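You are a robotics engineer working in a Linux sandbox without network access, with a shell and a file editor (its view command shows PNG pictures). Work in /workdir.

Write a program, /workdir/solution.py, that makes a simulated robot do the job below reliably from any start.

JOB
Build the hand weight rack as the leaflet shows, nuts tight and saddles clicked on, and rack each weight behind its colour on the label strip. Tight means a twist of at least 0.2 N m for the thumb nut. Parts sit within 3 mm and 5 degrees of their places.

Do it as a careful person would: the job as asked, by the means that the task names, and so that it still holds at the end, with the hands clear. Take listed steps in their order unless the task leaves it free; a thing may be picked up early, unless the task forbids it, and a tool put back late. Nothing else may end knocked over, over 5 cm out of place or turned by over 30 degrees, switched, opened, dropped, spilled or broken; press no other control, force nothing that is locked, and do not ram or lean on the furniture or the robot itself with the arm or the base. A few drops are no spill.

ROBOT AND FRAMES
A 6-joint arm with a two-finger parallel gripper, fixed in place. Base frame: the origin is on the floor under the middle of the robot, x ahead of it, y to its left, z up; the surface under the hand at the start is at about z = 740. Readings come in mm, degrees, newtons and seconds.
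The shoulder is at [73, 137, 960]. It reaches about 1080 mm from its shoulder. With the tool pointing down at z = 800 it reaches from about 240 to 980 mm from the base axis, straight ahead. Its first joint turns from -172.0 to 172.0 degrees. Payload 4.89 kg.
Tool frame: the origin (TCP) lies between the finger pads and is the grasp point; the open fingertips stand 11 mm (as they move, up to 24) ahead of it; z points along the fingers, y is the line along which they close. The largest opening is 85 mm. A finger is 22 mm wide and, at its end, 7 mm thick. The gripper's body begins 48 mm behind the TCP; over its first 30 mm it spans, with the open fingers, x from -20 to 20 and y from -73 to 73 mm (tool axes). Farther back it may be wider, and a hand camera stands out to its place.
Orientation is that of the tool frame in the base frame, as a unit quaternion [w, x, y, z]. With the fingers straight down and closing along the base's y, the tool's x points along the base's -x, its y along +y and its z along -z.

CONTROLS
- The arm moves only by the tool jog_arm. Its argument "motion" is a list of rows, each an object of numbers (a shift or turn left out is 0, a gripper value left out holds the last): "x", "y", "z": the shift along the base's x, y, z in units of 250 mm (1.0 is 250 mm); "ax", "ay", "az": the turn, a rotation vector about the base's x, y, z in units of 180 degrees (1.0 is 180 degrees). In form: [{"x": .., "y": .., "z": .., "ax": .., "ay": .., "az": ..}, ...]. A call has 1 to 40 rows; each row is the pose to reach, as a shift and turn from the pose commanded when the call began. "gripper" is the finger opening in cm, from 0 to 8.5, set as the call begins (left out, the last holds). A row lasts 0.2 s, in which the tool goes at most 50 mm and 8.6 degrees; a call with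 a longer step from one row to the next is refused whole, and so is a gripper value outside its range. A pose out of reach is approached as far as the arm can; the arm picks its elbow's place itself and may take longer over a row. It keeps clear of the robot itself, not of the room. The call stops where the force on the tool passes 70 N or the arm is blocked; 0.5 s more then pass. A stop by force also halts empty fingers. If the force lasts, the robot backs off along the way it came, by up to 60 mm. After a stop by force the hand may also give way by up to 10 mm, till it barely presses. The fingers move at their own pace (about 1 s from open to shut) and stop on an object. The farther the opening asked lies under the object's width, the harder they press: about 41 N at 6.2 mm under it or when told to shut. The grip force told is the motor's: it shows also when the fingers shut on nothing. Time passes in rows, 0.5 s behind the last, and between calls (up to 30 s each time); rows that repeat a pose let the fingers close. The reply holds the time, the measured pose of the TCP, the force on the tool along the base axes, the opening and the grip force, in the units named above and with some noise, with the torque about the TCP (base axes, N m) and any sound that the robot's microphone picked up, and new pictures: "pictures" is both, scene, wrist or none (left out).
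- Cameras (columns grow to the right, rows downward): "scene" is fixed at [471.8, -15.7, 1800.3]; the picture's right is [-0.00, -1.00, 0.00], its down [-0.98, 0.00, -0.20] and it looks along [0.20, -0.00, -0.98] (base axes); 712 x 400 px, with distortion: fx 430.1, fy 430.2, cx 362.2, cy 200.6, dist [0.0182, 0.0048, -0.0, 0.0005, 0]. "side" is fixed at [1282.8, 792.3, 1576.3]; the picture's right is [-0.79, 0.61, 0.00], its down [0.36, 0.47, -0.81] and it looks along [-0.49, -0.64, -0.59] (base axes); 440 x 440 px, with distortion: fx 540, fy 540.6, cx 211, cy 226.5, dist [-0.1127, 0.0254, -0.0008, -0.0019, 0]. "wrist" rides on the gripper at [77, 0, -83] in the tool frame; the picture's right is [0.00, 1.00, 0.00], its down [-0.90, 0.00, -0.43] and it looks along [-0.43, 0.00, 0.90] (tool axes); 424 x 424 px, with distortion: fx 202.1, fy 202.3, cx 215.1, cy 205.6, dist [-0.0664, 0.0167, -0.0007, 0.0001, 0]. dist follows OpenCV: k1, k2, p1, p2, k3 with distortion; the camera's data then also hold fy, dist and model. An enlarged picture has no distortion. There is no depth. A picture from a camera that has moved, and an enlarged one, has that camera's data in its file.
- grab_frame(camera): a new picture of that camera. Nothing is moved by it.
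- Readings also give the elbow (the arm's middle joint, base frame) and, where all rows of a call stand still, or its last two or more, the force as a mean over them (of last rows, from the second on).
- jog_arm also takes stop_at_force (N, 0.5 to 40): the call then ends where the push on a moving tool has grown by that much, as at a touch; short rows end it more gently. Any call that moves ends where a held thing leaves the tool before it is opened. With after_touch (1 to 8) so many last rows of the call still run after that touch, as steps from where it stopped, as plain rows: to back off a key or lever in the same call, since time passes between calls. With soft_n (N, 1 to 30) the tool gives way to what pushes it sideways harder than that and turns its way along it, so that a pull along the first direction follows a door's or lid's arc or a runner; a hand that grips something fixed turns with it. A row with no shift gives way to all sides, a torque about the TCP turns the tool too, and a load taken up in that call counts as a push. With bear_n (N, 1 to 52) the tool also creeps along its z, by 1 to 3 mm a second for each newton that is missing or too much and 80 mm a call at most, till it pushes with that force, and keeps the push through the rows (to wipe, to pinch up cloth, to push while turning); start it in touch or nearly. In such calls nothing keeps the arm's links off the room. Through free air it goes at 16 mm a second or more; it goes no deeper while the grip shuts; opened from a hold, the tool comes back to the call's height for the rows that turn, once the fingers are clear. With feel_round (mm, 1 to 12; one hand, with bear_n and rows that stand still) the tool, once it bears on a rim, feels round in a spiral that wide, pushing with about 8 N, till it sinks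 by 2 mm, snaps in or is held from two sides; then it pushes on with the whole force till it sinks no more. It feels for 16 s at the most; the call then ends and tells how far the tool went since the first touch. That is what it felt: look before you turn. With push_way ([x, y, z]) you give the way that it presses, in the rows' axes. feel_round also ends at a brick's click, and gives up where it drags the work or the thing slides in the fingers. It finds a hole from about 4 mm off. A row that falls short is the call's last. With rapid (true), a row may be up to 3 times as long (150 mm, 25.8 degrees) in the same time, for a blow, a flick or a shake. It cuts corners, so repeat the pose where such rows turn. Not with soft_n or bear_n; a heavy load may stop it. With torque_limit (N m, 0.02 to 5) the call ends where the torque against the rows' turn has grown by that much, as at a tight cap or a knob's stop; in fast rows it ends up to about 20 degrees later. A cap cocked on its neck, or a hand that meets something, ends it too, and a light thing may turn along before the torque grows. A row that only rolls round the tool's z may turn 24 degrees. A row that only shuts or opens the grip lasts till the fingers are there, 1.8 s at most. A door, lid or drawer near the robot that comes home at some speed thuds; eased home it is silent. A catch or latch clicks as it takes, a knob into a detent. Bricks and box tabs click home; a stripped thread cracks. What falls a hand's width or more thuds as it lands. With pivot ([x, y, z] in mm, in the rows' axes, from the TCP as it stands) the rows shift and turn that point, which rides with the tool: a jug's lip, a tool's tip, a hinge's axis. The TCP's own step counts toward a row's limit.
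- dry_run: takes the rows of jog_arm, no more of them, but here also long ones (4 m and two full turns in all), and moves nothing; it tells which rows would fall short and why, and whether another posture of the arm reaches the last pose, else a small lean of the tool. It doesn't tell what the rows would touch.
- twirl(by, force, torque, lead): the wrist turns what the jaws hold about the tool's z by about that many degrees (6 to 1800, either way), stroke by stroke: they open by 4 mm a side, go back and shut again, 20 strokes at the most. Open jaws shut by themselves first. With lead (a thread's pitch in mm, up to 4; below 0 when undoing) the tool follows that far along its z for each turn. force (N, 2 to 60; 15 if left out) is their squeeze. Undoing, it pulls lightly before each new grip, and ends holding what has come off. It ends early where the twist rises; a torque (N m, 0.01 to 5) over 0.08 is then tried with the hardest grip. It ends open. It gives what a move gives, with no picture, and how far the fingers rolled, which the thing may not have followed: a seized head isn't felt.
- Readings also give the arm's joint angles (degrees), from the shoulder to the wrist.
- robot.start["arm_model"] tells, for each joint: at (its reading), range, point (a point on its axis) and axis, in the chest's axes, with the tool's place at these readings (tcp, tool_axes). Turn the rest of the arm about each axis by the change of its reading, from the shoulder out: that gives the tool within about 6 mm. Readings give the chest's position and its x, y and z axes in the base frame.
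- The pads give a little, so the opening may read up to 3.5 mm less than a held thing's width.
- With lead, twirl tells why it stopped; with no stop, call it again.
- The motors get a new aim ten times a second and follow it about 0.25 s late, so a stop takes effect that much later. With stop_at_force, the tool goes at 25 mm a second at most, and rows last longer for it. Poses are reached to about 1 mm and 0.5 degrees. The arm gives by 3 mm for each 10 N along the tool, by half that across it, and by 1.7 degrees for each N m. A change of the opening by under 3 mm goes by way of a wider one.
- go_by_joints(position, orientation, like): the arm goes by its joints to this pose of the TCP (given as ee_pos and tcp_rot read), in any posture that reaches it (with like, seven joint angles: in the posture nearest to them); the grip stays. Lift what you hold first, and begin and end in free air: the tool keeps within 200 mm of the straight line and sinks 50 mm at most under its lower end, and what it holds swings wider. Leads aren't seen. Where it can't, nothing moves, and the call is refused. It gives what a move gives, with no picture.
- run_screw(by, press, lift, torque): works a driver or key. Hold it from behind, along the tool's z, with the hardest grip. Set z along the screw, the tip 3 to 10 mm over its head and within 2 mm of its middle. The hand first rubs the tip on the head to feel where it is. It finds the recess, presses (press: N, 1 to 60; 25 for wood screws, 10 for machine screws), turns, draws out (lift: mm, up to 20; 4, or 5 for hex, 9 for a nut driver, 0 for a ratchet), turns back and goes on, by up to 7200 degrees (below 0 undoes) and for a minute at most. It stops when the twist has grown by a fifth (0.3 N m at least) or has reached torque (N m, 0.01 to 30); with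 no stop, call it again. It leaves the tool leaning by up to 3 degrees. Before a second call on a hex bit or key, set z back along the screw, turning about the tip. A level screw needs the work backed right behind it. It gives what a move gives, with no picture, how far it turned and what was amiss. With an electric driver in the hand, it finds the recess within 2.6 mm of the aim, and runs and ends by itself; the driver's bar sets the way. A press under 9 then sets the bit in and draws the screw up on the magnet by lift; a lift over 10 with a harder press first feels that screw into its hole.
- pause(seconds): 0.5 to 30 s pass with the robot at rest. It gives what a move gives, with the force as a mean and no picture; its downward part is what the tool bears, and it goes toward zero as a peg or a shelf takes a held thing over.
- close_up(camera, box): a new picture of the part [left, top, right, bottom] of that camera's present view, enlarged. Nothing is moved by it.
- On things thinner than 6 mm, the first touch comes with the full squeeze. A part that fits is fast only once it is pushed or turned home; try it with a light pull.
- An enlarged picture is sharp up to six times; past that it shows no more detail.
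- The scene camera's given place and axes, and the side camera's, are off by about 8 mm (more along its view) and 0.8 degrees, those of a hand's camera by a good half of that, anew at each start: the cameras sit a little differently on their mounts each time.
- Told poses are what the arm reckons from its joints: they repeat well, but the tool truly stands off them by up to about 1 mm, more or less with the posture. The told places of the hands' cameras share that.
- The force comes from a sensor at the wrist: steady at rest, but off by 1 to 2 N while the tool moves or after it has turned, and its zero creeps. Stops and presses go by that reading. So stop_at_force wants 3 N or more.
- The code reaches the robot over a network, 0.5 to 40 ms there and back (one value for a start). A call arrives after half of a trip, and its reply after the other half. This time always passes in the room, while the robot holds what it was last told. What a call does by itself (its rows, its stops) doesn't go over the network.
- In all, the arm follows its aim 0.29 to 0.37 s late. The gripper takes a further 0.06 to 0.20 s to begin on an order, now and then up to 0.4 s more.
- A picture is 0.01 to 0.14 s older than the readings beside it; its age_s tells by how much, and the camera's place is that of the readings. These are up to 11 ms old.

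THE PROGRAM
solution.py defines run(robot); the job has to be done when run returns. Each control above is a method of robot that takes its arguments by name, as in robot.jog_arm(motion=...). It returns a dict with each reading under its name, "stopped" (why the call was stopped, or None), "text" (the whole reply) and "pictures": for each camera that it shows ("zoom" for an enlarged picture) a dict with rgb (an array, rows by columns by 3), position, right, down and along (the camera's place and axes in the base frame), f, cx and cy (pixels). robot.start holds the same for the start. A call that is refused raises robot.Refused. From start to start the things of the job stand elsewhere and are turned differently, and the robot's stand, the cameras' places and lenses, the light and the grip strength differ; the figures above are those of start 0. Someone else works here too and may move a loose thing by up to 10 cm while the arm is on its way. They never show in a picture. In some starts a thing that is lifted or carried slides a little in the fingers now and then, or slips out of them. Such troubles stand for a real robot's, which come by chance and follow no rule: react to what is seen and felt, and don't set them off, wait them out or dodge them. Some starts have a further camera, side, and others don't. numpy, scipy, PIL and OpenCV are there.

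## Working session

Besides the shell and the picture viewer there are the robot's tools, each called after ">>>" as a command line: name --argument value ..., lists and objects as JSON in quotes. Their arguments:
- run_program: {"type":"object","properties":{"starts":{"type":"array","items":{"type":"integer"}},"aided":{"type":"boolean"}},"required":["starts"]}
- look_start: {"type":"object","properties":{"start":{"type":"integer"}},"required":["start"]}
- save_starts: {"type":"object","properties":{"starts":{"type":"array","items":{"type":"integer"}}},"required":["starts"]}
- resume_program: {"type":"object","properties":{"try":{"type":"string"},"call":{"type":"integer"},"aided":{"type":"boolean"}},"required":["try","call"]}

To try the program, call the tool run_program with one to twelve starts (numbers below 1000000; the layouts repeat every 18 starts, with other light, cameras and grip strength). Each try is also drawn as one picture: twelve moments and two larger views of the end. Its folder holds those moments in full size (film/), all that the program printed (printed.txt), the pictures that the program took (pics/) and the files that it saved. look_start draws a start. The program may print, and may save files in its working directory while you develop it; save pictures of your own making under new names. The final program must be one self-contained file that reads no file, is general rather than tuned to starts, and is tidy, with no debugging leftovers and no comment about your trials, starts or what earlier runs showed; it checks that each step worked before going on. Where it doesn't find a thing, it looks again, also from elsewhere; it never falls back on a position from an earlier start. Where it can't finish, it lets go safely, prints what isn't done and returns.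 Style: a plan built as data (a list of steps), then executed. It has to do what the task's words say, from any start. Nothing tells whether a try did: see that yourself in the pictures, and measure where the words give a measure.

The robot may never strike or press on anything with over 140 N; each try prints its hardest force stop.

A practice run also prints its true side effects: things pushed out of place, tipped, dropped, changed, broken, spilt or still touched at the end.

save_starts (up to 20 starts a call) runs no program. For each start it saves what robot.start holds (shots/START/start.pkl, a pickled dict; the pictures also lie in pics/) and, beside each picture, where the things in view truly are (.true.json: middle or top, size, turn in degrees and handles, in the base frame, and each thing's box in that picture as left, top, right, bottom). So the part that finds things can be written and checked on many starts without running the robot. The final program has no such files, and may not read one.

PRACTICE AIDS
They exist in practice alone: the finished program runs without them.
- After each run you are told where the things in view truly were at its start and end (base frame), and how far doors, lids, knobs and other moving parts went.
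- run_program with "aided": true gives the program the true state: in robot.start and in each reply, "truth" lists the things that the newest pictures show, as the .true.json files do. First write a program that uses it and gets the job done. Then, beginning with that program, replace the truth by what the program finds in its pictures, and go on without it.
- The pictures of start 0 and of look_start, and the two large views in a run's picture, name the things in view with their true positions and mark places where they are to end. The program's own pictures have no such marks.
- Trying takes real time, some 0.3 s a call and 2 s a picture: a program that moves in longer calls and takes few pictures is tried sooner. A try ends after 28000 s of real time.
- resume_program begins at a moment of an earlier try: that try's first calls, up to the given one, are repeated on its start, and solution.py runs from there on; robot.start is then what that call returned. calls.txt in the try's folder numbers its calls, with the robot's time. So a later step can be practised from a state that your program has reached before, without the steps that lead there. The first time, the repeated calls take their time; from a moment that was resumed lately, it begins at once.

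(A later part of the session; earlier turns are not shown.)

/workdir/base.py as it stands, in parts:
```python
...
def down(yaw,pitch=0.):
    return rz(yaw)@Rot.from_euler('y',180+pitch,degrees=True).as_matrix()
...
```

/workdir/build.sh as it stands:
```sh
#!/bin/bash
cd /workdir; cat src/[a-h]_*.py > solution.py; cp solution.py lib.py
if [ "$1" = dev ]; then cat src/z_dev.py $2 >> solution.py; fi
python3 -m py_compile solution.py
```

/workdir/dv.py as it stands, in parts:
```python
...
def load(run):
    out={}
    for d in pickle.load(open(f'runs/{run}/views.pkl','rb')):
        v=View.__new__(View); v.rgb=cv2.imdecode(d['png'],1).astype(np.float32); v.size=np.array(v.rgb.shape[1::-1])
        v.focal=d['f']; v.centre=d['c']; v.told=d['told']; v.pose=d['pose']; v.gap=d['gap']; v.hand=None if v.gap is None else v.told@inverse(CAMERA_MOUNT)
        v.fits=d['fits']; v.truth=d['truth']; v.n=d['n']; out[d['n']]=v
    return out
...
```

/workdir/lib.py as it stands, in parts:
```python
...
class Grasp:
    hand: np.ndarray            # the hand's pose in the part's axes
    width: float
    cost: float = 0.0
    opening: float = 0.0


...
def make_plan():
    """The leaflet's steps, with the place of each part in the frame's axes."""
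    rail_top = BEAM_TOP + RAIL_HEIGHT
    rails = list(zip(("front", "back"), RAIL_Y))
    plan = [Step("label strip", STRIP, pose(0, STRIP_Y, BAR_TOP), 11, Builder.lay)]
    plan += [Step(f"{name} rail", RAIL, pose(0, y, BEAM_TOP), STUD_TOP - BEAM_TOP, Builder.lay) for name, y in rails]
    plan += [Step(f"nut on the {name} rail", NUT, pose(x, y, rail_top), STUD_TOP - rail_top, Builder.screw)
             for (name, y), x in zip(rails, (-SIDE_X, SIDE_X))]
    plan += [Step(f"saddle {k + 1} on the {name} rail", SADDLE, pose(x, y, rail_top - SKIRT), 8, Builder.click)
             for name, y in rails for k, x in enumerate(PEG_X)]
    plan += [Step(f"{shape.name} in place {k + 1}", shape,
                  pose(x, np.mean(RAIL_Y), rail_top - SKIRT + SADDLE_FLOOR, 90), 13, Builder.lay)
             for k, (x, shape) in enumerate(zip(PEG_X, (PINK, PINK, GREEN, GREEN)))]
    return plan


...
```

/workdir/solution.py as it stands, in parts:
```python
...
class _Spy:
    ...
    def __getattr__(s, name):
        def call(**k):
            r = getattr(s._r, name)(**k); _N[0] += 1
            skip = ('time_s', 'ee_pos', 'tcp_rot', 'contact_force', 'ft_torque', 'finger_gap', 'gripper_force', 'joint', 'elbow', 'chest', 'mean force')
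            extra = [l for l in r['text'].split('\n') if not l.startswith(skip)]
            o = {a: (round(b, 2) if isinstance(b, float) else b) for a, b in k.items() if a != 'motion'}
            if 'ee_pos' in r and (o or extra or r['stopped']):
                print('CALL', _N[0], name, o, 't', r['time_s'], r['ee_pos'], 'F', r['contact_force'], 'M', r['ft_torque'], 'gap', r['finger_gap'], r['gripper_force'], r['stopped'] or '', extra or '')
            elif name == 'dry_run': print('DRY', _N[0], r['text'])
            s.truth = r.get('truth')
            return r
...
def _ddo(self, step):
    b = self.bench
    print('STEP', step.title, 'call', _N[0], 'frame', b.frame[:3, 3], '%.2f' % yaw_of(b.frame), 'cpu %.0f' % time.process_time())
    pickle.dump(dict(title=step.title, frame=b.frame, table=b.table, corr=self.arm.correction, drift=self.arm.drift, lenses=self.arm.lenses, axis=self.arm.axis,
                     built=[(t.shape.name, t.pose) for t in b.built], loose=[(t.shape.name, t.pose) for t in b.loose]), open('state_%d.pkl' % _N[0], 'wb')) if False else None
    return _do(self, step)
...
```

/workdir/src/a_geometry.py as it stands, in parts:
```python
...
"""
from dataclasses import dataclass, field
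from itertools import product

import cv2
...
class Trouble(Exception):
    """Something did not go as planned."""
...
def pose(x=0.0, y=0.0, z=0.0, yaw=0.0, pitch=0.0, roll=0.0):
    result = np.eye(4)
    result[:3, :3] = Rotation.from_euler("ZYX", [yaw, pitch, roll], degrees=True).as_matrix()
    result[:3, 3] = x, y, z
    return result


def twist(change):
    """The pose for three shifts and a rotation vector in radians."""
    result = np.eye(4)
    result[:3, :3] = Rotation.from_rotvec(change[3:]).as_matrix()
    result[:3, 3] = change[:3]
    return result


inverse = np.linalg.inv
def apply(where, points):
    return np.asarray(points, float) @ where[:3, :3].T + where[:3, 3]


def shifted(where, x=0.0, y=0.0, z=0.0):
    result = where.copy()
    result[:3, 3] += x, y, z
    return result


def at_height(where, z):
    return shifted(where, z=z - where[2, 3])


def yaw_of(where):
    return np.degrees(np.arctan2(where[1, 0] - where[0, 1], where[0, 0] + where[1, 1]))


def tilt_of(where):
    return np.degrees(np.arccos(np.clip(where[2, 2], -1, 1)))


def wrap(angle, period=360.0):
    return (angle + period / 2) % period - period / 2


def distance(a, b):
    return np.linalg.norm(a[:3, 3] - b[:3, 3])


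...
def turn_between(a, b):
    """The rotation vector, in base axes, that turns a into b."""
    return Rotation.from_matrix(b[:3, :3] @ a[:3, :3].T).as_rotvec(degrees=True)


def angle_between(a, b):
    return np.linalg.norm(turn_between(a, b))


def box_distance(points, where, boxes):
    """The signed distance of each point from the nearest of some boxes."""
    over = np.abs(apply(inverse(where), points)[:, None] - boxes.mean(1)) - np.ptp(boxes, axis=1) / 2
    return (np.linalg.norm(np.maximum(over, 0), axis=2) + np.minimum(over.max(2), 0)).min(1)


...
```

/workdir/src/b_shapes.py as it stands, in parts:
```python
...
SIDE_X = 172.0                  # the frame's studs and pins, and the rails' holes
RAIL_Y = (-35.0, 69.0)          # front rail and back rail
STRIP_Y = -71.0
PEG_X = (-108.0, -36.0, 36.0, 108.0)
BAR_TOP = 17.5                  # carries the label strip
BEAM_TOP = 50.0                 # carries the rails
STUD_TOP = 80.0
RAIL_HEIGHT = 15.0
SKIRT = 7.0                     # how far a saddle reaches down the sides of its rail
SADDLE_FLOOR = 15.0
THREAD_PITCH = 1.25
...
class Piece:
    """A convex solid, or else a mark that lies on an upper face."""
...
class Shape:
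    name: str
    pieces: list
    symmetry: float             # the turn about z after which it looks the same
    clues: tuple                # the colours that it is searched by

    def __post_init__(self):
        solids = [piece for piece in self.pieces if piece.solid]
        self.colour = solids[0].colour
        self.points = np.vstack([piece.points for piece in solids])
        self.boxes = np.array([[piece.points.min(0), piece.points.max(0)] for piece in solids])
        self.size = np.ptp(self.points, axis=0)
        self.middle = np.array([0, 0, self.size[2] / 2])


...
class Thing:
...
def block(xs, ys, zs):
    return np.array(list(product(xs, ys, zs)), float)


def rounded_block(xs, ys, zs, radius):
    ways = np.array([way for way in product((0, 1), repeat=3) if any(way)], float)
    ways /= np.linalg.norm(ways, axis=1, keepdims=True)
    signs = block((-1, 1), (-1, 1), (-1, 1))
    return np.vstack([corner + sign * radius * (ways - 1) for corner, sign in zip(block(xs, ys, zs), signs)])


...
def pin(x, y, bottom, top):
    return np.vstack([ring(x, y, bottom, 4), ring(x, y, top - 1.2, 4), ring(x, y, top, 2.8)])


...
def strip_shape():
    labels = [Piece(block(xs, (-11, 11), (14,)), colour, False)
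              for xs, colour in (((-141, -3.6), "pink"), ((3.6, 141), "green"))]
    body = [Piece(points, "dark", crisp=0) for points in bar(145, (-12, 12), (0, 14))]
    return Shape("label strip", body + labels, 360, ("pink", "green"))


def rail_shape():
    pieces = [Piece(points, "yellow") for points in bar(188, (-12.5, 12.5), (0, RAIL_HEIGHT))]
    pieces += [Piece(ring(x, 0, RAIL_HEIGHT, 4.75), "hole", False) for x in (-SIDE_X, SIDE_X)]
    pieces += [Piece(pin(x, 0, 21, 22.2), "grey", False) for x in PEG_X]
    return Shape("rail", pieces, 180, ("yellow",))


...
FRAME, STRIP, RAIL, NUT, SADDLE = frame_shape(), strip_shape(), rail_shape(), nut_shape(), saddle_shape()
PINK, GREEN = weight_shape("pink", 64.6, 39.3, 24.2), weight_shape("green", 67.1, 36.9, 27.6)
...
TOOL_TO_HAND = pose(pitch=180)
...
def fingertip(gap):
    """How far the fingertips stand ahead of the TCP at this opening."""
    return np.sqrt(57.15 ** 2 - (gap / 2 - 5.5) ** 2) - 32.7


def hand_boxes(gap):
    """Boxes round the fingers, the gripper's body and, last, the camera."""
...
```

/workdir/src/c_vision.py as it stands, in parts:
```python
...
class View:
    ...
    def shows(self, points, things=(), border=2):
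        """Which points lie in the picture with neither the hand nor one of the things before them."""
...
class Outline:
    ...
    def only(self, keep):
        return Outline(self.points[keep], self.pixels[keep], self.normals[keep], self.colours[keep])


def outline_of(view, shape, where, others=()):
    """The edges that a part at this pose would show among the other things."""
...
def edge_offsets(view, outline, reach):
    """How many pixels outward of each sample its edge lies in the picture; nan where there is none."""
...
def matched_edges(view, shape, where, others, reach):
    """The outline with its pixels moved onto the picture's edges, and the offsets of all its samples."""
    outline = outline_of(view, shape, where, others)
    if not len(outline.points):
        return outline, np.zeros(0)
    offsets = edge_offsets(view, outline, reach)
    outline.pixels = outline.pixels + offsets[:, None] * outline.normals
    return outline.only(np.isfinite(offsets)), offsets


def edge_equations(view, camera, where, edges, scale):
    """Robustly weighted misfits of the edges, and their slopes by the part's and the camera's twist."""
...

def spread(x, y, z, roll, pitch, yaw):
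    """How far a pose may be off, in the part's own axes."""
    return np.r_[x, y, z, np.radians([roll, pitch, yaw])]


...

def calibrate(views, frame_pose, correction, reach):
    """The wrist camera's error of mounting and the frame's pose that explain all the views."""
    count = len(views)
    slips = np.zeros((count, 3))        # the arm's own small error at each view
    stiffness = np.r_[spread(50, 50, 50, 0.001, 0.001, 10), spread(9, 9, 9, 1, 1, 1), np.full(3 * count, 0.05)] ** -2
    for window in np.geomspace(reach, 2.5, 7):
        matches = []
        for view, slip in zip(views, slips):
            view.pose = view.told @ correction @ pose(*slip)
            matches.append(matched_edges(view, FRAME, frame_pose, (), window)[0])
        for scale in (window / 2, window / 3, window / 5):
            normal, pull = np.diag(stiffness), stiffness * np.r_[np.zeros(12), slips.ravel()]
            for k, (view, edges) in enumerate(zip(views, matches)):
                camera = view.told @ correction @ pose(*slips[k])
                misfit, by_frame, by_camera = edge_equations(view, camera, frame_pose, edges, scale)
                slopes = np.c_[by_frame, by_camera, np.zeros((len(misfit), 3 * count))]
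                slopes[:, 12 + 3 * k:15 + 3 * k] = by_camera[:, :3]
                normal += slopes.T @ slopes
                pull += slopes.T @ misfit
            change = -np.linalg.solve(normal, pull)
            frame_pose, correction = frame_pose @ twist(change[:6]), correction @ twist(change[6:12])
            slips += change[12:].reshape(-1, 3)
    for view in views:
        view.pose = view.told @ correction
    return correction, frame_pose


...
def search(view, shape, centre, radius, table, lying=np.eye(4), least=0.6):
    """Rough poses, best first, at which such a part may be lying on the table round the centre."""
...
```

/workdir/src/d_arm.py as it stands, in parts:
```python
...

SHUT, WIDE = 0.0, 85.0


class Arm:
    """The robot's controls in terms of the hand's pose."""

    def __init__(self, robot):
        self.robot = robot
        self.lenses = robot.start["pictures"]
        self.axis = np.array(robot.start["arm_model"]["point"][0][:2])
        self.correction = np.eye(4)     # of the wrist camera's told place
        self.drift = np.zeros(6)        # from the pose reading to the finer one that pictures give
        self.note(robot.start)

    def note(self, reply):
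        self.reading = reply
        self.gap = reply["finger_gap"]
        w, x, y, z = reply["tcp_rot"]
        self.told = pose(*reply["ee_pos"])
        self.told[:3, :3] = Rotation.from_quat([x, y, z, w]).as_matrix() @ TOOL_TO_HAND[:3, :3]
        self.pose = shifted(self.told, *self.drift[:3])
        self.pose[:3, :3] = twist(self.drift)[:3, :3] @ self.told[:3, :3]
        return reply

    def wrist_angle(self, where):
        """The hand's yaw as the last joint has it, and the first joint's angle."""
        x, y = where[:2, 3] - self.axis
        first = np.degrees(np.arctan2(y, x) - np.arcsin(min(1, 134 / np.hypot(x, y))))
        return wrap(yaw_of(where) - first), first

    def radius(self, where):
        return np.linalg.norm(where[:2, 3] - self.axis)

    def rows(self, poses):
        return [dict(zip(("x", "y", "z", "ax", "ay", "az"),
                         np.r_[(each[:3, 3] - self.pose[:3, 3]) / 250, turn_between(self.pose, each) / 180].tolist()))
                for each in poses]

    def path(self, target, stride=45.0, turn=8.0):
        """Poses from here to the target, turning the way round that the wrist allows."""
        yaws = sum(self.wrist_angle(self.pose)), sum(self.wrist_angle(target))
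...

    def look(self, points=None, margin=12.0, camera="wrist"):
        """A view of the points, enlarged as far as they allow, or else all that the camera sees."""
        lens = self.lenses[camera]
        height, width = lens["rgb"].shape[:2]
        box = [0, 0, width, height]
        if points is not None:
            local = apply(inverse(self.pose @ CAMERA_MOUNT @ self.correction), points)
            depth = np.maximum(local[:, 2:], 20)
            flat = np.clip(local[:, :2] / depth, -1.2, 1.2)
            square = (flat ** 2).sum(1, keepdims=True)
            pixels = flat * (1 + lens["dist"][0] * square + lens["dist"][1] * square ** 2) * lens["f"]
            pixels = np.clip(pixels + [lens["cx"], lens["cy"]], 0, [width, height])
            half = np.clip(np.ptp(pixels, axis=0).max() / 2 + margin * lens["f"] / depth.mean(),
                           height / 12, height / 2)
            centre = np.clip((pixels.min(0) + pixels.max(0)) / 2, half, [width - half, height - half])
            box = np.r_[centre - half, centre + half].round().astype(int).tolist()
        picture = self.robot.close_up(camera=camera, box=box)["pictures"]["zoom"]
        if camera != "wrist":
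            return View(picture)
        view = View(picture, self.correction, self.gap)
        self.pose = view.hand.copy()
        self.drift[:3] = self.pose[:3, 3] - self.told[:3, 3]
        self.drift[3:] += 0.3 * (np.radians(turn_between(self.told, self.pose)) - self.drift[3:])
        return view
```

```bash
cd /workdir && cp -r src src_v1 && python3 - <<'EOF'
import re
def sub(path, old, new):
    s=open(path).read(); assert s.count(old)==1,(path,old,s.count(old)); open(path,'w').write(s.replace(old,new))
b='src/b_shapes.py'
sub(b,'RAIL_HEIGHT = 15.0','RAIL_HEIGHT = 16.0')
sub(b,'''    clues: tuple                # the colours that it is searched by
''','''    clues: tuple = ()           # the colours that it is searched by
    details: tuple = ()         # where along a long part a closer look pays
''')
sub(b,'''        self.size = np.ptp(self.points, axis=0)
''','''        self.cloud = cloud(self.boxes)
        self.size = np.ptp(self.points, axis=0)
''')
sub(b,'''def rounded_block(''','''def cloud(boxes):
    """Points spread through some boxes."""
    return np.vstack([block(*np.linspace(*box, 4).T) for box in boxes])


def rounded_block(''')
sub(b,'''(-11, 11), (14,)''','''(-10.7, 10.7), (14,)''')
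sub(b,'''("pink", "green"))


def rail''','''("pink", "green"), (-135, -72, 0, 72, 135))


def rail''')
sub(b,'pin(x, 0, 21, 22.2)','pin(x, 0, 21.8, 23)')
sub(b,'''("yellow",))''','''("yellow",), (-SIDE_X, *PEG_X, SIDE_X))''')
sub(b,'''27.6)
''','''27.6)

# The room that is left to the leaflet, which leans back from the frame's far side.
LEAFLET = Shape("leaflet", [Piece(block((-270, 280), (0, 300), (-60, 0)), "white")], 360)
LEAFLET_PLACE = pose(y=100, roll=51)
''')
open(b,'a').write('''@lru_cache
def hand_cloud(gap):
    return cloud(hand_boxes(gap))


''')
sub('src/a_geometry.py','from dataclasses import dataclass, field\n','from dataclasses import dataclass\nfrom functools import lru_cache\n')

c='src/c_vision.py'
s=open(c).read()
i=s.index('def spread('); j=s.index('def calibrate(')
s=s[:i]+'''def spread(x, y, z, roll, pitch, yaw, axes=np.eye(4)):
    """The stiffness that holds a pose which may be off by about so much along and about these axes."""
    turn = np.kron(np.eye(2), axes[:3, :3])
    return turn @ np.diag(np.r_[x, y, z, np.radians([roll, pitch, yaw])] ** -2) @ turn.T


LEVEL = spread(10, 10, 0.01, 0.003, 0.003, 10)
FREE = spread(10, 10, 10, 10, 10, 10)


def fit(views, shape, guess, freedom=LEVEL, reach=5.0, others=(), start=None):
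    """The part near the guess whose outline lies best on the edges, looked for within reach mm."""
    where = guess if start is None else start
    middle = apply(where, shape.middle)
    widest = [max(reach * view.focal / np.linalg.norm(middle - view.pose[:3, 3]), 3) for view in views]
    for windows in np.geomspace(widest, 2.5, 5):
        matches = [matched_edges(view, shape, where, others, window) for view, window in zip(views, windows)]
        if sum(len(edges.points) for edges in matches) < 12:
            return Thing(shape, guess)
        for sharpness in (2, 3, 5):
            change = inverse(guess) @ where
            normal = freedom.copy()
            pull = freedom @ np.r_[change[:3, 3], Rotation.from_matrix(change[:3, :3]).as_rotvec()]
            for view, edges, window in zip(views, matches, windows):
                misfit, slopes, _ = edge_equations(view, view.pose, where, edges, window / sharpness)
                normal += slopes.T @ slopes
                pull += slopes.T @ misfit
            where = where @ twist(-np.linalg.solve(normal, pull))
    return Thing(shape, where, agreement(views, shape, where, others))


def agreement(views, shape, where, others=(), colour=None):
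    """The share of a part's outline, or of its edges of one colour, that the pictures confirm."""
    confirmed = []
    for view in views:
        outline = outline_of(view, shape, where, others)
        if colour:
            outline = outline.only(outline.colours == colour)
        if len(outline.points):
            depth = np.linalg.norm(apply(where, outline.points.mean(0)) - view.pose[:3, 3])
            tolerance = max(1.0, 0.4 * view.focal / depth)
            confirmed += list(np.abs(edge_offsets(view, outline, 3 * tolerance)) < tolerance)
    return float(np.mean(confirmed)) if len(confirmed) >= 8 else 0.0


'''+s[j:]
open(c,'w').write(s)
sub(c,'''    """The outline with its pixels moved onto the picture's edges, and the offsets of all its samples."""''','''    """The outline with its pixels moved onto the picture's edges."""''')
sub(c,'''        return outline, np.zeros(0)''','''        return outline''')
sub(c,'''np.isfinite(offsets)), offsets''','''np.isfinite(offsets))''')
sub(c,'''(), window)[0])''','''(), window))''')
sub(c,'''    stiffness = np.r_[spread(50, 50, 50, 0.001, 0.001, 10), spread(9, 9, 9, 1, 1, 1), np.full(3 * count, 0.05)] ** -2
''','''    stiffness = np.r_[np.diag(spread(50, 50, 50, 0.001, 0.001, 10)), np.diag(spread(9, 9, 9, 1, 1, 1)),
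                      np.full(3 * count, 0.05 ** -2)]
''')

d='src/d_arm.py'
s=open(d).read()
i=s.index('SHUT, WIDE'); j=s.index('    def look(')
s=s[:i]+'''SHUT, WIDE = 0.0, 85.0

# The arm's build: its plane's offset from the first axis, and the links from the forearm to the TCP.
ARM_OFFSET, WRIST_LINK, HAND_LENGTH = 134.0, 100.0, 242.0
FULL_STRETCH = 815.0            # upper arm and forearm


class Arm:
    """The robot's controls in terms of the hand's pose."""

    def __init__(self, robot):
        self.robot = robot
        self.lenses = robot.start["pictures"]
        self.axis = np.array(robot.start["arm_model"]["point"][0][:2])
        self.shoulder_height = robot.start["chest position"][2]
        self.correction = np.eye(4)     # of the wrist camera's told place
        self.drift = np.zeros(6)        # from the pose reading to the finer one that pictures give
        self.snapped = False
        self.note(robot.start)

    def note(self, reply):
        self.reading = reply
        self.gap = reply["finger_gap"]
        self.snapped |= any(line.startswith("heard") and "snap" in line for line in reply["text"].splitlines())
        w, x, y, z = reply["tcp_rot"]
        self.told = pose(*reply["ee_pos"])
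        self.told[:3, :3] = Rotation.from_quat([x, y, z, w]).as_matrix() @ TOOL_TO_HAND[:3, :3]
        self.pose = shifted(self.told, *self.drift[:3])
        self.pose[:3, :3] = twist(self.drift)[:3, :3] @ self.told[:3, :3]
        return reply

    def plane(self, where):
        """The bearing of the arm's plane for this pose of the hand, and the wrist's place in that plane."""
        x, y, z = apply(where, (0, 0, HAND_LENGTH)) - np.r_[self.axis, self.shoulder_height]
        out = np.sqrt(max(x * x + y * y - ARM_OFFSET ** 2, 1))
        return np.degrees(np.arctan2(y, x) - np.arctan2(ARM_OFFSET, out)), np.array([out, z])

    def roll(self, where):
        """The hand's yaw as the last joint has it."""
        return wrap(yaw_of(where) - self.plane(where)[0])

    def stretch(self, where):
        """The distance that upper arm and forearm have to span."""
        bearing, wrist = self.plane(where)
        back, _, up = pose(yaw=-bearing)[:3, :3] @ where[:3, 2]
        return np.linalg.norm(wrist - WRIST_LINK * np.array([up, -back]) / np.hypot(up, back))

    def path(self, target, stride=45.0):
        """Poses from here to the target, turning the way round that the wrist allows."""
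        yaws = [self.plane(each)[0] + self.roll(each) for each in (self.pose, target)]
        leans = [pose(yaw=-yaw) @ each for yaw, each in zip(yaws, (self.pose, target))]
        lean = np.radians(turn_between(*leans))
        count = int(1 + max(distance(self.pose, target) / stride,
                            (abs(yaws[1] - yaws[0]) + angle_between(*leans)) / 8))
        poses = []
        for share in np.arange(1, count + 1) / count:
            step = pose(yaw=yaws[0] + share * (yaws[1] - yaws[0])) @ twist(np.r_[0, 0, 0, share * lean]) @ leans[0]
            step[:3, 3] = self.pose[:3, 3] + share * (target[:3, 3] - self.pose[:3, 3])
            poses.append(step)
        return poses

    def jog(self, poses, **options):
        rows = [np.r_[(each[:3, 3] - self.pose[:3, 3]) / 250, turn_between(self.pose, each) / 180] for each in poses]
        motion = [dict(zip(("x", "y", "z", "ax", "ay", "az"), row.tolist())) for row in rows]
        return self.note(self.robot.jog_arm(motion=motion, **options))

    def is_at(self, target, within, degrees):
        return distance(self.pose, target) < within and angle_between(self.pose, target) < degrees

    def move(self, target, stride=45.0):
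        """Goes to the target through free air."""
        for _ in range(4):
            if self.jog((self.path(target, stride) + [target])[:21])["stopped"]:
                raise Trouble(f"a move was stopped ({self.reading['stopped']})")
            if self.is_at(target, 3, 2):
                return
        raise Trouble("the arm fell short of its aim")

    def settle(self, target, within=0.3, degrees=0.2):
        """Goes to the target and then takes out what the joints fell short by."""
        for _ in range(6):
            if self.is_at(target, within, degrees):
                return
            self.move(target)

    def feel(self, target, force, stride=4.0):
        """Goes slowly toward the target; tells whether a touch ended the move."""
        stride = max(stride, distance(self.pose, target) / 36)
        return bool(self.jog(self.path(target, stride) + [target], stop_at_force=force)["stopped"])

    def grip(self, gap):
        self.jog([self.pose], gripper=float(np.clip(gap, SHUT, WIDE)) / 10)

    def push(self):
        """The upward force on the hand at rest."""
        return self.note(self.robot.pause(seconds=0.5))["contact_force"][2]

'''+s[j:]
open(d,'w').write(s)
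EOF
cat > src/e_bench.py <<'EOF'
# ------------------------------------------------------------------ what lies where

TABLE_HEIGHT = 740.0            # roughly; the calibration measures it
SEEN = 0.55                     # the match from which a part counts as seen

# Hand poses over the frame, in axes whose y points away from the robot.
CALIBRATION_POSES = [pose(0, 20, 270, 90), pose(-80, 0, 190, 90, roll=-22), pose(80, 0, 190, 90, roll=22),
                     pose(0, -90, 200, 90, -22), pose(90, 0, 140, 180), pose(-110, 0, 230, 180),
                     pose(-90, 0, 140, 0), pose(110, 0, 230, 0)]

# Spots of the table to look over, in the same axes.
SURVEY_SPOTS = [(0, -170), (330, -190), (330, 30), (-350, -170), (-370, 60),
                (0, -320), (0, 20), (560, -80), (-580, -80), (330, -380), (-350, -380)]


class Bench:
    """Keeps track of the frame, the parts built on to it and the loose ones."""

    def __init__(self, arm, shapes):
        self.arm = arm
        self.shapes = shapes    # one entry for each part of the kit
        self.table = TABLE_HEIGHT
        self.frame = None
        self.built = {}         # for each finished step its part, posed in the frame's axes
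        self.loose = []
        self.held = None        # a part posed in the hand's axes
        self.spots = []         # where parts have been seen lying

    @property
    def facing(self):
        """The frame's pose, turned so that y points away from the robot."""
        away = self.frame[:2, 1] @ (self.frame[:2, 3] - self.arm.axis)
        return self.frame if away > 0 else self.frame @ pose(yaw=180)

    def parts(self, without=None):
        """The parts on the table and on the frame."""
        built = [Thing(part.shape, self.frame @ part.pose) for part in self.built.values() if part is not without]
        return built + [part for part in self.loose if part is not without]

    def things(self, without=None):
        return [Thing(FRAME, self.frame)] + self.parts(without)

    def in_hand(self):
        return [Thing(self.held.shape, self.arm.pose @ self.held.pose)] if self.held else []

    def clearance(self, points, without=None, enough=20.0):
        """How far the points keep from all that stands on the table."""
        room = enough
        for thing in self.things(without) + [Thing(LEAFLET, self.facing @ LEAFLET_PLACE)]:
            corners = apply(thing.pose, thing.shape.cloud)
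            near = ((points > corners.min(0) - enough) & (points < corners.max(0) + enough)).all(1)
            room = box_distance(points[near], thing.pose, thing.shape.boxes).min(initial=room)
        return room

    def look_over(self, point, height=340.0):
        """A wide view of the table round a point, leaning out to it where it is far."""
        offset = point[:2] - self.arm.axis
        far = np.linalg.norm(offset)
        near = np.clip(far, 330, 790)
        x, y = self.arm.axis + offset * near / far
        lean = np.degrees(np.arctan2(near - far, height))
        if self.arm.pose[2, 3] < self.table + 190:
            self.arm.move(at_height(self.arm.pose, self.table + 190))
        self.arm.move(pose(x, y, self.table + height, np.degrees(np.arctan2(offset[1], offset[0])), lean))
        return self.arm.look(apply(self.arm.pose, block((-115, 5), (-55, 55), (-17,))), 0)

    def find_frame(self):
        """Finds the frame roughly: with the scene camera, or else with the hand's from several places."""
        ahead = np.r_[self.arm.axis + [550, 0], 0]
        for bearing in (None, 0, -40, 40, -80, 80):
            views = [(self.arm.look(camera="scene"), ahead, 700)]
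            if bearing is not None:
                spot = apply(pose(*self.arm.axis, yaw=bearing), [650, 0, 0])
                views.append((self.look_over(spot, 420), spot, 400))
            for view, centre, radius in views:
                for guess in search(view, FRAME, centre, radius, self.table, least=0.5)[:1]:
                    if self.spot_frame(guess[:3, 3]):
                        return
        raise Trouble("the frame is nowhere to be seen")

    def spot_frame(self, point):
        view = self.look_over(point, 400)
        for guess in search(view, FRAME, point, 150, self.table, least=0.5):
            self.frame = fit([view], FRAME, guess, reach=12).pose
            return True
        return False

    def calibrate_camera(self):
        """Finds how the wrist camera sits, and with that the frame's pose and the table's height."""
        for _ in range(3):
            self.find_frame()
            wide, close = [], []
            facing = self.facing
            for station in CALIBRATION_POSES:
                self.arm.move(facing @ station)
                wide.append(self.arm.look())
                corners = [apply(facing, block((x,), (y - 35, y + 35), (20, 70)))
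                           for x, y in product((-SIDE_X, SIDE_X), (-50, 50))]
                corners = [corner for corner in corners if wide[-1].shows(corner).all()]
                close += [self.arm.look(corner, 18) for corner in corners[:1] + corners[1:][-1:]]
            results = []
            for turn in (0, 180):
                correction, frame = calibrate(wide, facing @ pose(yaw=turn), np.eye(4), 14)
                correction, frame = calibrate(close, frame, correction, 8)
                matches = [agreement([view], FRAME, frame) for view in close]
                results.append((np.percentile(matches, 25), correction, frame))
            match, correction, frame = max(results, key=lambda result: result[0])
            if match > SEEN:
                self.arm.correction, self.frame, self.table = correction, frame, frame[2, 3]
                return
        raise Trouble("the pictures of the frame do not agree")

    def measure_frame(self):
        """Measures the frame finely from above each of its ends."""
        facing = self.facing
        yaw = 0 if abs(wrap(yaw_of(self.arm.pose) - yaw_of(facing))) < 90 else 180
        stations = [facing @ pose(x, 0, 165, yaw) @ pose(70) for x in (-SIDE_X, SIDE_X)]
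        stations.sort(key=lambda station: distance(station, self.arm.pose))
        self.arm.move(at_height(self.arm.pose, stations[0][2, 3]))
        views = []
        for station in stations:
            self.arm.move(station)
            x = np.sign(apply(inverse(self.frame), station[:3, 3])[0]) * SIDE_X
            views.append(self.arm.look(apply(self.frame, block((x,), (-85, 85), (BEAM_TOP,))), 6))
        seen = fit(views, FRAME, self.frame, LEVEL, 6, self.parts())
        if seen.match < SEEN:
            raise Trouble("the frame is not where it was")
        self.frame = seen.pose

    def check_frame(self, point):
        """Makes sure that the frame still stands where it stood, as far as it matters at this point."""
        seen = fit([self.arm.look()], FRAME, self.frame, LEVEL, 5, self.parts() + self.in_hand())
        shift = np.linalg.norm(apply(seen.pose @ inverse(self.frame), point) - point)
        print('FRAMECHECK %.2f %.2f' % (seen.match, shift))

    def examine(self, shape, guess, others, freedom=LEVEL, reach=6.0, changes=()):
        """The part at about this pose, or failing that at one of its changes, measured in enlarged pictures."""
        view = self.arm.look(apply(guess, shape.points))
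        thing = fit([view], shape, guess, freedom, reach, others)
        starts = [guess @ change for change in changes if thing.match < 0.75]
        if shape is NUT and thing.match < 0.9:
            starts += [thing.pose @ pose(yaw=turn) for turn in (-24, 24)]
        thing = max([thing] + [fit([view], shape, start, freedom, reach, others) for start in starts],
                    key=lambda each: each.match)
        if shape is NUT:
            thing.match = min(thing.match, agreement([view], NUT, thing.pose, others, "brass"))
        details = [apply(thing.pose, block((x - 5, x + 5), (-5, 5), (15,))) for x in shape.details]
        details = [detail for detail in details if view.shows(detail, others).all()]
        if thing.match > SEEN and len(details) > 1:
            views = [self.arm.look(details[k], 22) for k in sorted({0, len(details) // 2, len(details) - 1})]
            thing = fit(views, shape, guess, freedom, 2, others, thing.pose)
        return thing

    def missing(self):
        known = [part.shape for part in self.parts() + self.in_hand()]
        return [shape for shape in dict.fromkeys(self.shapes) if known.count(shape) < self.shapes.count(shape)]

    def survey(self, near=None):
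        """Looks over the table, spot by spot, until it knows where every part is."""
        spots = [apply(self.facing, (x, y, 0)) for x, y in SURVEY_SPOTS]
        if near is not None:
            spots = [near] + sorted(spots, key=lambda spot: np.linalg.norm(spot - near))
        for spot in spots:
            view = self.look_over(spot)
            for part in list(self.loose):
                others = self.things(part)
                if view.shows(apply(part.pose, part.shape.points), others).mean() > 0.9:
                    if fit([view], part.shape, part.pose, reach=3, others=others).match < 0.5:
                        self.loose.remove(part)
            for shape in self.missing():
                self.collect(view, shape, spot)
            if not self.missing():
                return

    def collect(self, view, shape, spot):
        """Takes note of such parts that the view shows round the spot and that are not known yet."""
        for guess in search(view, shape, spot, 300, self.table):
            middle = apply(guess, [shape.middle])
            if any(box_distance(middle, thing.pose, thing.shape.boxes)[0] < 4 for thing in self.things()):
                continue
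            rough = fit([view], shape, guess, others=self.things())
            if rough.match > 0.4 and view.shows(apply(rough.pose, shape.points)).mean() > 0.9:
                part = self.examine(shape, rough.pose, self.things(), reach=4)
                if part.match > 0.6:
                    self.loose.append(part)
                    self.spots.append(part.pose[:2, 3])

    def free_places(self, part, rest=np.eye(4)):
        """Poses at which the part can be laid on the table, clear of all else and within easy reach."""
        def lying(spot, turn):
            return pose(*spot, self.table, yaw_of(self.facing) + turn) @ rest

        def room(place):
            return self.clearance(apply(place, part.shape.cloud), part, 70)

        def merit(spot):
            reach = np.linalg.norm(spot - self.arm.axis)
            way = np.linalg.norm(spot - self.arm.pose[:2, 3])
            return room(lying(spot, 0)) - max(0, reach - 800, 400 - reach) - way / 10

        spot = max(self.spots, key=merit)
        places = [lying(spot, turn) for turn in range(0, 360, 30)]
        return [place for place in places if room(place) >= min(20, room(places[0]) - 1)]


EOF
cat > src/f_build.py <<'EOF'
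# ------------------------------------------------------------------ handling parts

@dataclass
class Grasp:
    hand: np.ndarray            # the hand's pose in the part's axes
    width: float
    cost: float


def grasps_of(shape, leaning):
    """The ways to hold a part: from straight above it, or else leaning as well."""
    if shape is NUT:            # each hold: where, how wide, how far the tips reach past, its cost
        holds = [(pose(z=11, yaw=yaw), 26, 8, 0) for yaw in range(0, 360, 36)]
    elif shape is SADDLE:
        holds = [(pose(z=11, yaw=yaw), 33, 8, 0) for yaw in (0, 180)]
        holds += [(pose(z=17, yaw=yaw), 52, 7, 3) for yaw in (90, 270)]
    elif shape in (STRIP, RAIL):
        holds = [(pose(x, 0, 8, yaw), shape.size[1], 5.4, abs(x) / 4) for yaw in (0, 180) for x in (0, -12, 12)]
    else:
        holds = [(pose(z=shape.middle[2], yaw=yaw), 23, 16, 0) for yaw in (0, 180)]
    leans = [(0, 0, 1)]
    if leaning:
        rolls = range(-32, 33, 8) if shape in (PINK, GREEN) else (0,)
        leans = product(rolls, range(-180, 180, 12), (1, 0.75, 0.6, 0.45))
    return [Grasp(spot @ pose(roll=roll) @ pose(pitch=pitch) @ pose(z=fingertip(width) - share * depth),
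                  width, cost + 6 * (1 - share))
            for (roll, pitch, share), (spot, width, depth, cost) in product(leans, holds)]


class Handler:
    """Picks parts up, carries them and puts them down."""

    def __init__(self, arm, bench):
        self.arm, self.bench = arm, bench
        self.width = 0.0        # of what the fingers hold

    def effort(self, hand, width, part):
        """How awkward it is to hold the part with the hand at this pose."""
        if tilt_of(hand) > 62:
            return np.inf
        points = apply(hand, hand_cloud(round(width) + 3))
        roll = abs(self.arm.roll(hand))
        spare = FULL_STRETCH - max(self.arm.stretch(hand), self.arm.stretch(hand @ pose(z=150)))
        if roll > 162 or spare < 3 or points[:, 2].min() < self.bench.table + 2 + tilt_of(hand) / 20:
            return np.inf
        room = self.bench.clearance(points, part)
        if room < -1:
            return np.inf
        return roll / 100 + tilt_of(hand) / 20 + max(0, 25 - spare) / 6 + 1.5 * max(0, 5 - room)

    def best_move(self, part, goals, leaning=False):
        """The cost, the grasp and the goal of the easiest way to bring the part to one of the goals."""
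        moves = [(np.inf, None, None)]
        for grasp in grasps_of(part.shape, leaning):
            cost = grasp.cost + self.effort(part.pose @ grasp.hand, grasp.width, part)
            if cost < np.inf:
                moves += [(cost + self.effort(goal @ grasp.hand, grasp.width, part)
                           + angle_between(part.pose, goal) / 200, grasp, goal) for goal in goals]
        return min(moves, key=lambda move: move[0])

    def travel(self, target, least=60.0):
        """Goes up, across and down to the target, no higher than what stands in the way calls for."""
        arm, bench = self.arm, self.bench
        points, margin = hand_cloud(round(arm.gap)), 14.0
        if bench.held:
            points = np.vstack([points, apply(bench.held.pose, bench.held.shape.cloud)])
            margin += bench.held.shape.size[0] / 25
        way = np.vstack([apply(at_height(each, 0), points) for each in [arm.pose] + arm.path(target, 25)])
        z = max(bench.table + least - way[:, 2].min(), min(arm.pose[2, 3], target[2, 3]))
        while bench.clearance(way + [0, 0, z], enough=margin) < margin:
            z += 8
        for corner in (at_height(arm.pose, max(z, arm.pose[2, 3])), at_height(target, max(z, target[2, 3])), target):
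            if not arm.is_at(corner, 2, 1):
                arm.move(corner, 35 if bench.held else 45)
                self.check_grip()

    def check_grip(self):
        if self.bench.held and self.arm.gap < self.width - 4:
            name, self.bench.held = self.bench.held.shape.name, None
            raise Trouble(f"the {name} has left the fingers")

    def take(self, part, goals, leaning=False):
        """Grasps the part so that it can be brought to one of the goals, and tells to which."""
        arm, bench = self.arm, self.bench
        _, grasp, goal = self.best_move(part, goals, leaning)
        if grasp:
            self.travel(part.pose @ grasp.hand @ pose(z=95))
            arm.grip(grasp.width + 30)
            seen = bench.examine(part.shape, part.pose, bench.things(part))
            if seen.match < SEEN:
                bench.loose.remove(part)
                raise Trouble(f"the {part.shape.name} is no longer where it lay")
            part.pose = seen.pose
            _, grasp, goal = self.best_move(part, goals, leaning)
        if not grasp:
            raise Trouble(f"the fingers cannot get at the {part.shape.name}")
        hand = part.pose @ grasp.hand
        room = bench.clearance(apply(hand, hand_cloud(round(grasp.width))), part)
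        arm.grip(grasp.width + np.clip(room, 4, 9 if leaning else 16))
        arm.move(hand @ pose(z=55))
        touched = arm.feel(hand @ pose(z=part.shape.size[2] + 3), 6, 5)
        if not touched:
            arm.settle(hand @ pose(z=part.shape.size[2] + 3), 0.5, 0.3)
            touched = arm.feel(hand, 6)
        if touched and distance(arm.pose, hand) > 2:
            raise Trouble(f"the fingers met something on their way to the {part.shape.name}")
        if not touched:
            arm.settle(hand, 0.5, 0.3)
        arm.grip(SHUT)
        bench.loose.remove(part)
        seen = bench.examine(part.shape, part.pose, bench.things(), reach=4)
        if abs(arm.gap - grasp.width) > 3.5 or seen.match < SEEN - 0.1:
            arm.grip(max(arm.gap, grasp.width) + 6)
            raise Trouble(f"the {part.shape.name} was not grasped as meant")
        bench.held, self.width = Thing(part.shape, inverse(arm.pose) @ seen.pose), arm.gap
        arm.snapped = False
        return goal

    def measure_held(self):
        """Measures how the part sits in the fingers."""
        arm, held = self.arm, self.bench.held
        self.check_grip()
        back = inverse(held.pose)
        slides = [back @ pose(x, 0, z, pitch=pitch) @ held.pose
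                  for x, z, pitch in product((-6, 0, 6), (0, -6), (-10, 0, 10))]
        seen = self.bench.examine(held.shape, arm.pose @ held.pose, (), spread(2, 0.3, 1, 0.1, 2, 0.1, back), 4, slides)
        if seen.match < SEEN - 0.1:
            raise Trouble(f"the {held.shape.name} does not sit in the fingers as it did")
        held.pose = inverse(arm.pose) @ seen.pose

    def hand_for(self, goal, above=0.0):
        """The hand's pose that puts the held part so far above the goal."""
        return shifted(goal, z=above) @ inverse(self.bench.held.pose)

    def height_over(self, goal):
        return (self.arm.pose @ self.bench.held.pose)[2, 3] - goal[2, 3]

    def lower(self, goal):
        """Lowers the part until it bears on something, and tells how far above the goal that is."""
        self.arm.feel(shifted(self.arm.pose, z=-self.height_over(goal) - 3), 6, 2)
        self.check_grip()
        return self.height_over(goal)

    def release(self):
        self.arm.grip(self.arm.gap + 11)
        self.bench.held = None
        self.arm.move(self.arm.pose @ pose(z=70), 20)

    def put_down(self, goal):
        shape = self.bench.held.shape
        self.travel(self.hand_for(goal, 12), 12)
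        self.lower(shifted(goal, z=-5))
        self.release()
        self.bench.loose.append(Thing(shape, goal))

    def bring_near(self, part):
        """Lays a part that cannot be taken from above where it can."""
        self.put_down(self.take(part, self.bench.free_places(part), leaning=True))

    def free_hand(self):
        """Lays what the hand may hold on a free spot of the table, and rises."""
        arm, bench = self.arm, self.bench
        if bench.held and arm.gap > 5:
            places = bench.free_places(bench.held)
            self.put_down(min(places, key=lambda place: angle_between(self.hand_for(place), arm.pose) / 100
                              + min(self.effort(self.hand_for(place), self.width, None), 100)))
        bench.held = None
        arm.move(arm.pose @ pose(z=max(0, bench.table + 150 - arm.pose[2, 3])))


# ------------------------------------------------------------------ building

ATTEMPTS = 6
NUT_TORQUE = 0.4                # N m


@dataclass(eq=False)
class Step:
    title: str
    shape: Shape
    place: np.ndarray           # in the axes of the part that carries it
    entry: float                # how far above its place the part first meets the rack
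    fasten: object              # the Builder's method that takes it from there
    carrier: "Step" = None      # none stands for the frame


class Builder(Handler):
    """Carries out the steps of the plan."""

    def goal(self, step):
        carrier = self.bench.built[step.carrier].pose if step.carrier else np.eye(4)
        return self.bench.frame @ carrier @ step.place

    def goals(self, step):
        return [self.goal(step) @ pose(yaw=turn) for turn in np.arange(0, 360, step.shape.symmetry)]

    def fetch(self, step):
        """Takes the handiest part for the step, and tells how it is to be turned at its place."""
        for _ in range(4):
            parts = [part for part in self.bench.loose if part.shape is step.shape]
            if not parts:
                raise Trouble(f"no {step.shape.name} is to be seen")
            costs = {part: self.best_move(part, self.goals(step))[0] for part in parts}
            part = min(parts, key=lambda each: (costs[each], self.arm.stretch(each.pose)))
            if costs[part] < np.inf:
                return inverse(self.goal(step)) @ self.take(part, self.goals(step))
            self.bring_near(part)
        raise Trouble(f"the {step.shape.name} does not lie so that it can be fitted")

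    def measure_carrier(self, step):
        """Measures the rail under the hand afresh."""
        arm, bench = self.arm, self.bench
        rail = bench.built[step.carrier]
        stretch = [self.goal(step)[:3, 3], apply(at_height(arm.pose, self.goal(step)[2, 3]), (-85, 0, 0))]
        seen = fit([arm.look(stretch)], RAIL, bench.frame @ rail.pose, spread(0.3, 2, 0.01, 0.003, 0.003, 0.01), 3,
                   bench.parts(rail) + bench.in_hand())
        if seen.match < SEEN:
            raise Trouble("the rail is not where it was")
        rail.pose = inverse(bench.frame) @ seen.pose

    def mount(self, step, turn):
        """Brings the held part over its place and fastens it, measuring anew whenever it catches."""
        for attempt in range(4):
            self.travel(self.hand_for(self.goal(step) @ turn, step.entry + 25))
            self.bench.check_frame(self.goal(step)[:3, 3])
            if step.carrier:
                self.measure_carrier(step)
            self.measure_held()
            goal = self.goal(step) @ turn
            self.arm.settle(self.hand_for(goal, step.entry + 3))
            if step.fasten(self, goal, attempt > 0):
                return self.release()
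        raise Trouble(f"the {step.shape.name} does not go home")

    def insert(self, goal, feel_round, allowed=2.0):
        """Lowers the part on to its pins; tells whether it went down far enough."""
        if self.lower(goal) > allowed and feel_round:
            self.arm.jog([self.arm.pose] * 5, bear_n=10, feel_round=3)
            self.check_grip()
        print('INSERT', (inverse(goal) @ self.arm.pose @ self.bench.held.pose)[:3, 3])
        return self.height_over(goal) < allowed

    def lay(self, goal, _):
        return self.insert(goal, False, 3)

    def click(self, goal, feel_round):
        """Presses the saddle on until it snaps; if no snap was heard, a light pull has to show that it holds."""
        arm = self.arm
        if not self.insert(goal, feel_round, 4):
            return False
        for force in (20, 40):
            if not arm.snapped:
                arm.jog([arm.pose] * 8, bear_n=force)
        if arm.snapped:
            return True
        arm.jog([arm.pose] * 8, bear_n=2)
        resting = arm.push()
        arm.jog([shifted(arm.pose, z=2.5)] * 2)
        return resting - arm.push() > 5

    def screw(self, goal, feel_round):
        """Sets the nut on its stud and turns it down until it is tight."""
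        arm = self.arm
        if not self.insert(goal, feel_round, 10.5):
            return False
        for _ in range(6):
            reply = arm.note(arm.robot.twirl(by=1800, lead=THREAD_PITCH, torque=NUT_TORQUE))
            print('SCREW', self.height_over(goal))
            if reply["stopped"]:
                return True
        raise Trouble("the nut does not come tight")

    def inspect(self, step):
        """Tells whether the step's part is seen at its place, and if so takes note of it."""
        bench = self.bench
        goal = self.goal(step)
        seen = bench.examine(step.shape, goal, bench.things(), spread(3, 3, 1, 0.3, 1, 20), 4)
        off = inverse(goal) @ seen.pose
        print('PLACED', step.title, '%.2f' % seen.match, off[:3, 3], turn_between(np.eye(4), off))
        turned = tilt_of(off) if step.shape is NUT else angle_between(goal, seen.pose)
        if seen.match < SEEN or distance(goal, seen.pose) > 2.5 or turned > 4:
            return False
        bench.built[step] = Thing(step.shape, inverse(bench.frame) @ goal @ pose(*off[:2, 3], yaw=yaw_of(off)))
        return True

    def do(self, step):
        for _ in range(ATTEMPTS):
            try:
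                if step.shape in (STRIP, RAIL, NUT):
                    self.bench.measure_frame()
                self.mount(step, self.fetch(step))
                if self.inspect(step):
                    return
                raise Trouble("it is not seen at its place")
            except Trouble as trouble:
                print(f"{step.title}: {trouble}")
                near = self.arm.pose[:3, 3]
                self.free_hand()
                self.bench.survey(near)
        raise Trouble(f"gave up on the {step.title}")


# ------------------------------------------------------------------ the job

def make_plan():
    """The leaflet's steps in their order."""
    strip = Step("label strip", STRIP, pose(0, STRIP_Y, BAR_TOP), 11, Builder.insert)
    rails = [Step(f"{name} rail", RAIL, pose(0, y, BEAM_TOP), STUD_TOP - BEAM_TOP, Builder.insert)
             for name, y in zip(("front", "back"), RAIL_Y)]
    rail_top = BEAM_TOP + RAIL_HEIGHT
    nuts = [Step(f"nut on the {rail.title}", NUT, pose(x, y, rail_top), STUD_TOP - rail_top, Builder.screw)
            for rail, x, y in zip(rails, (-SIDE_X, SIDE_X), RAIL_Y)]
    saddles = [Step(f"saddle {k + 1} on the {rail.title}", SADDLE, pose(x, 0, RAIL_HEIGHT - SKIRT), SKIRT,
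                    Builder.click, rail) for rail in rails for k, x in enumerate(PEG_X)]
    weights = [Step(f"{shape.name} in place {k + 1}", shape,
                    pose(x, np.mean(RAIL_Y), rail_top - SKIRT + SADDLE_FLOOR, 90), 10, Builder.lay)
               for k, (x, shape) in enumerate(zip(PEG_X, (PINK, PINK, GREEN, GREEN)))]
    return [strip, *rails, *nuts, *saddles, *weights]


def run(robot):
    plan = make_plan()
    arm = Arm(robot)
    bench = Bench(arm, [step.shape for step in plan])
    builder = Builder(arm, bench)
    try:
        bench.calibrate_camera()
        bench.survey()
        for step in plan:
            builder.do(step)
    except (Trouble, robot.Refused) as trouble:
        print(f"Stopping: {trouble}")
    builder.free_hand()
    left = [step.title for step in plan if step not in bench.built]
    print("Not done: " + ", ".join(left) if left else "The rack is built and the weights are racked.")
EOF
cat > src/z_dev.py <<'EOF'


# ---- development hooks
import pickle, time, traceback
np.set_printoptions(precision=2, suppress=True, linewidth=200)
_LOG = open('log.txt', 'w'); _print = print; _N = [0]; _VIEWS = []
def print(*a, **k):
    loud = not (isinstance(a[0], str) and a[0].split()[0].isupper())
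    _print(*(('!!', _N[0]) if loud else ()), *a, file=_LOG, flush=True)
    if loud: _print(_N[0], *[str(x)[:(900 if a[0] == 'crash' else 110)] for x in a])
class _Spy:
    def __init__(s, r): s._r = r; s.start = r.start; s.Refused = r.Refused; s.truth = None
    def __getattr__(s, name):
        def call(**k):
            r = getattr(s._r, name)(**k); _N[0] += 1
            skip = ('time_s', 'ee_pos', 'tcp_rot', 'contact_force', 'ft_torque', 'finger_gap', 'gripper_force', 'joint', 'elbow', 'chest', 'mean force', 'stopped')
            extra = [l for l in r['text'].split('\n') if not l.startswith(skip)]
            o = {a: (round(b, 2) if isinstance(b, float) else b) for a, b in k.items() if a != 'motion'}
            if 'ee_pos' in r and (o or extra or r['stopped']):
                print('CALL', _N[0], name, o, 't', r['time_s'], r['ee_pos'], 'F', r['contact_force'], 'M', r['ft_torque'], 'gap', r['finger_gap'], r['gripper_force'], (r['stopped'] or '').replace("the force on the tool changed by as much as was asked; the commanded pose now lies on the row's line, as far along as the tool got", 'TOUCH'), extra or '')
            s.truth = r.get('truth')
            return r
        return call
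_jog = Arm.jog
def _djog(self, poses, **o):
    p0 = self.pose; r = _jog(self, poses, **o)
    who = [f.name for f in traceback.extract_stack()[-4:-1]]
    print('JOG', _N[0], *who, self.pose[:3, 3].round(), 'y%.0f t%.0f' % (yaw_of(self.pose), tilt_of(self.pose)), 'by', poses[-1][:3, 3] - p0[:3, 3], 'err', self.pose[:3, 3] - poses[-1][:3, 3], turn_between(poses[-1], self.pose), 'gap', self.gap, 'F', r['contact_force'])
    return r
Arm.jog = _djog
_look = Arm.look
def _dlook(self, *a, **k):
    v = _look(self, *a, **k); v.n = _N[0]; v.fits = []
    _VIEWS.append(dict(n=v.n, png=cv2.imencode('.png', v.rgb.astype(np.uint8))[1], told=v.told, pose=v.pose.copy(), f=v.focal, c=v.centre, gap=v.gap, fits=v.fits, truth=self.robot.truth))
    return v
Arm.look = _dlook
_fit = fit
def fit(views, shape, guess, freedom=LEVEL, reach=5.0, others=(), start=None):
    t = _fit(views, shape, guess, freedom, reach, others, start); d = inverse(guess) @ t.pose
    who = [f.name for f in traceback.extract_stack()[-5:-1] if f.name[0] != '<']
    print('FIT', ','.join(str(v.n) for v in views), who[-2], who[-1], shape.name, '%.2f' % t.match, d[:3, 3], turn_between(np.eye(4), d))
    for view in views: view.fits.append(dict(shape=shape.name, guess=guess.copy(), pose=t.pose.copy(), match=t.match, freedom=freedom, reach=reach, who=who, ns=[v.n for v in views], start=start, others=[(o.shape.name, o.pose.astype(np.float32)) for o in others]))
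    return t
_do = Builder.do
def _ddo(self, step):
    b = self.bench
    print('STEP', step.title, 'call', _N[0], 'frame', b.frame[:3, 3], '%.2f' % yaw_of(b.frame), 'cpu %.0f' % time.process_time(), 'loose', len(b.loose))
    return _do(self, step)
Builder.do = _ddo
_run = run
def run(robot):
    try: _run(_Spy(robot))
    except Exception: print('crash', traceback.format_exc()[-900:])
    finally: pickle.dump(_VIEWS, open('views.pkl', 'wb'))
EOF
./build.sh dev
```

```text
(no output)
```

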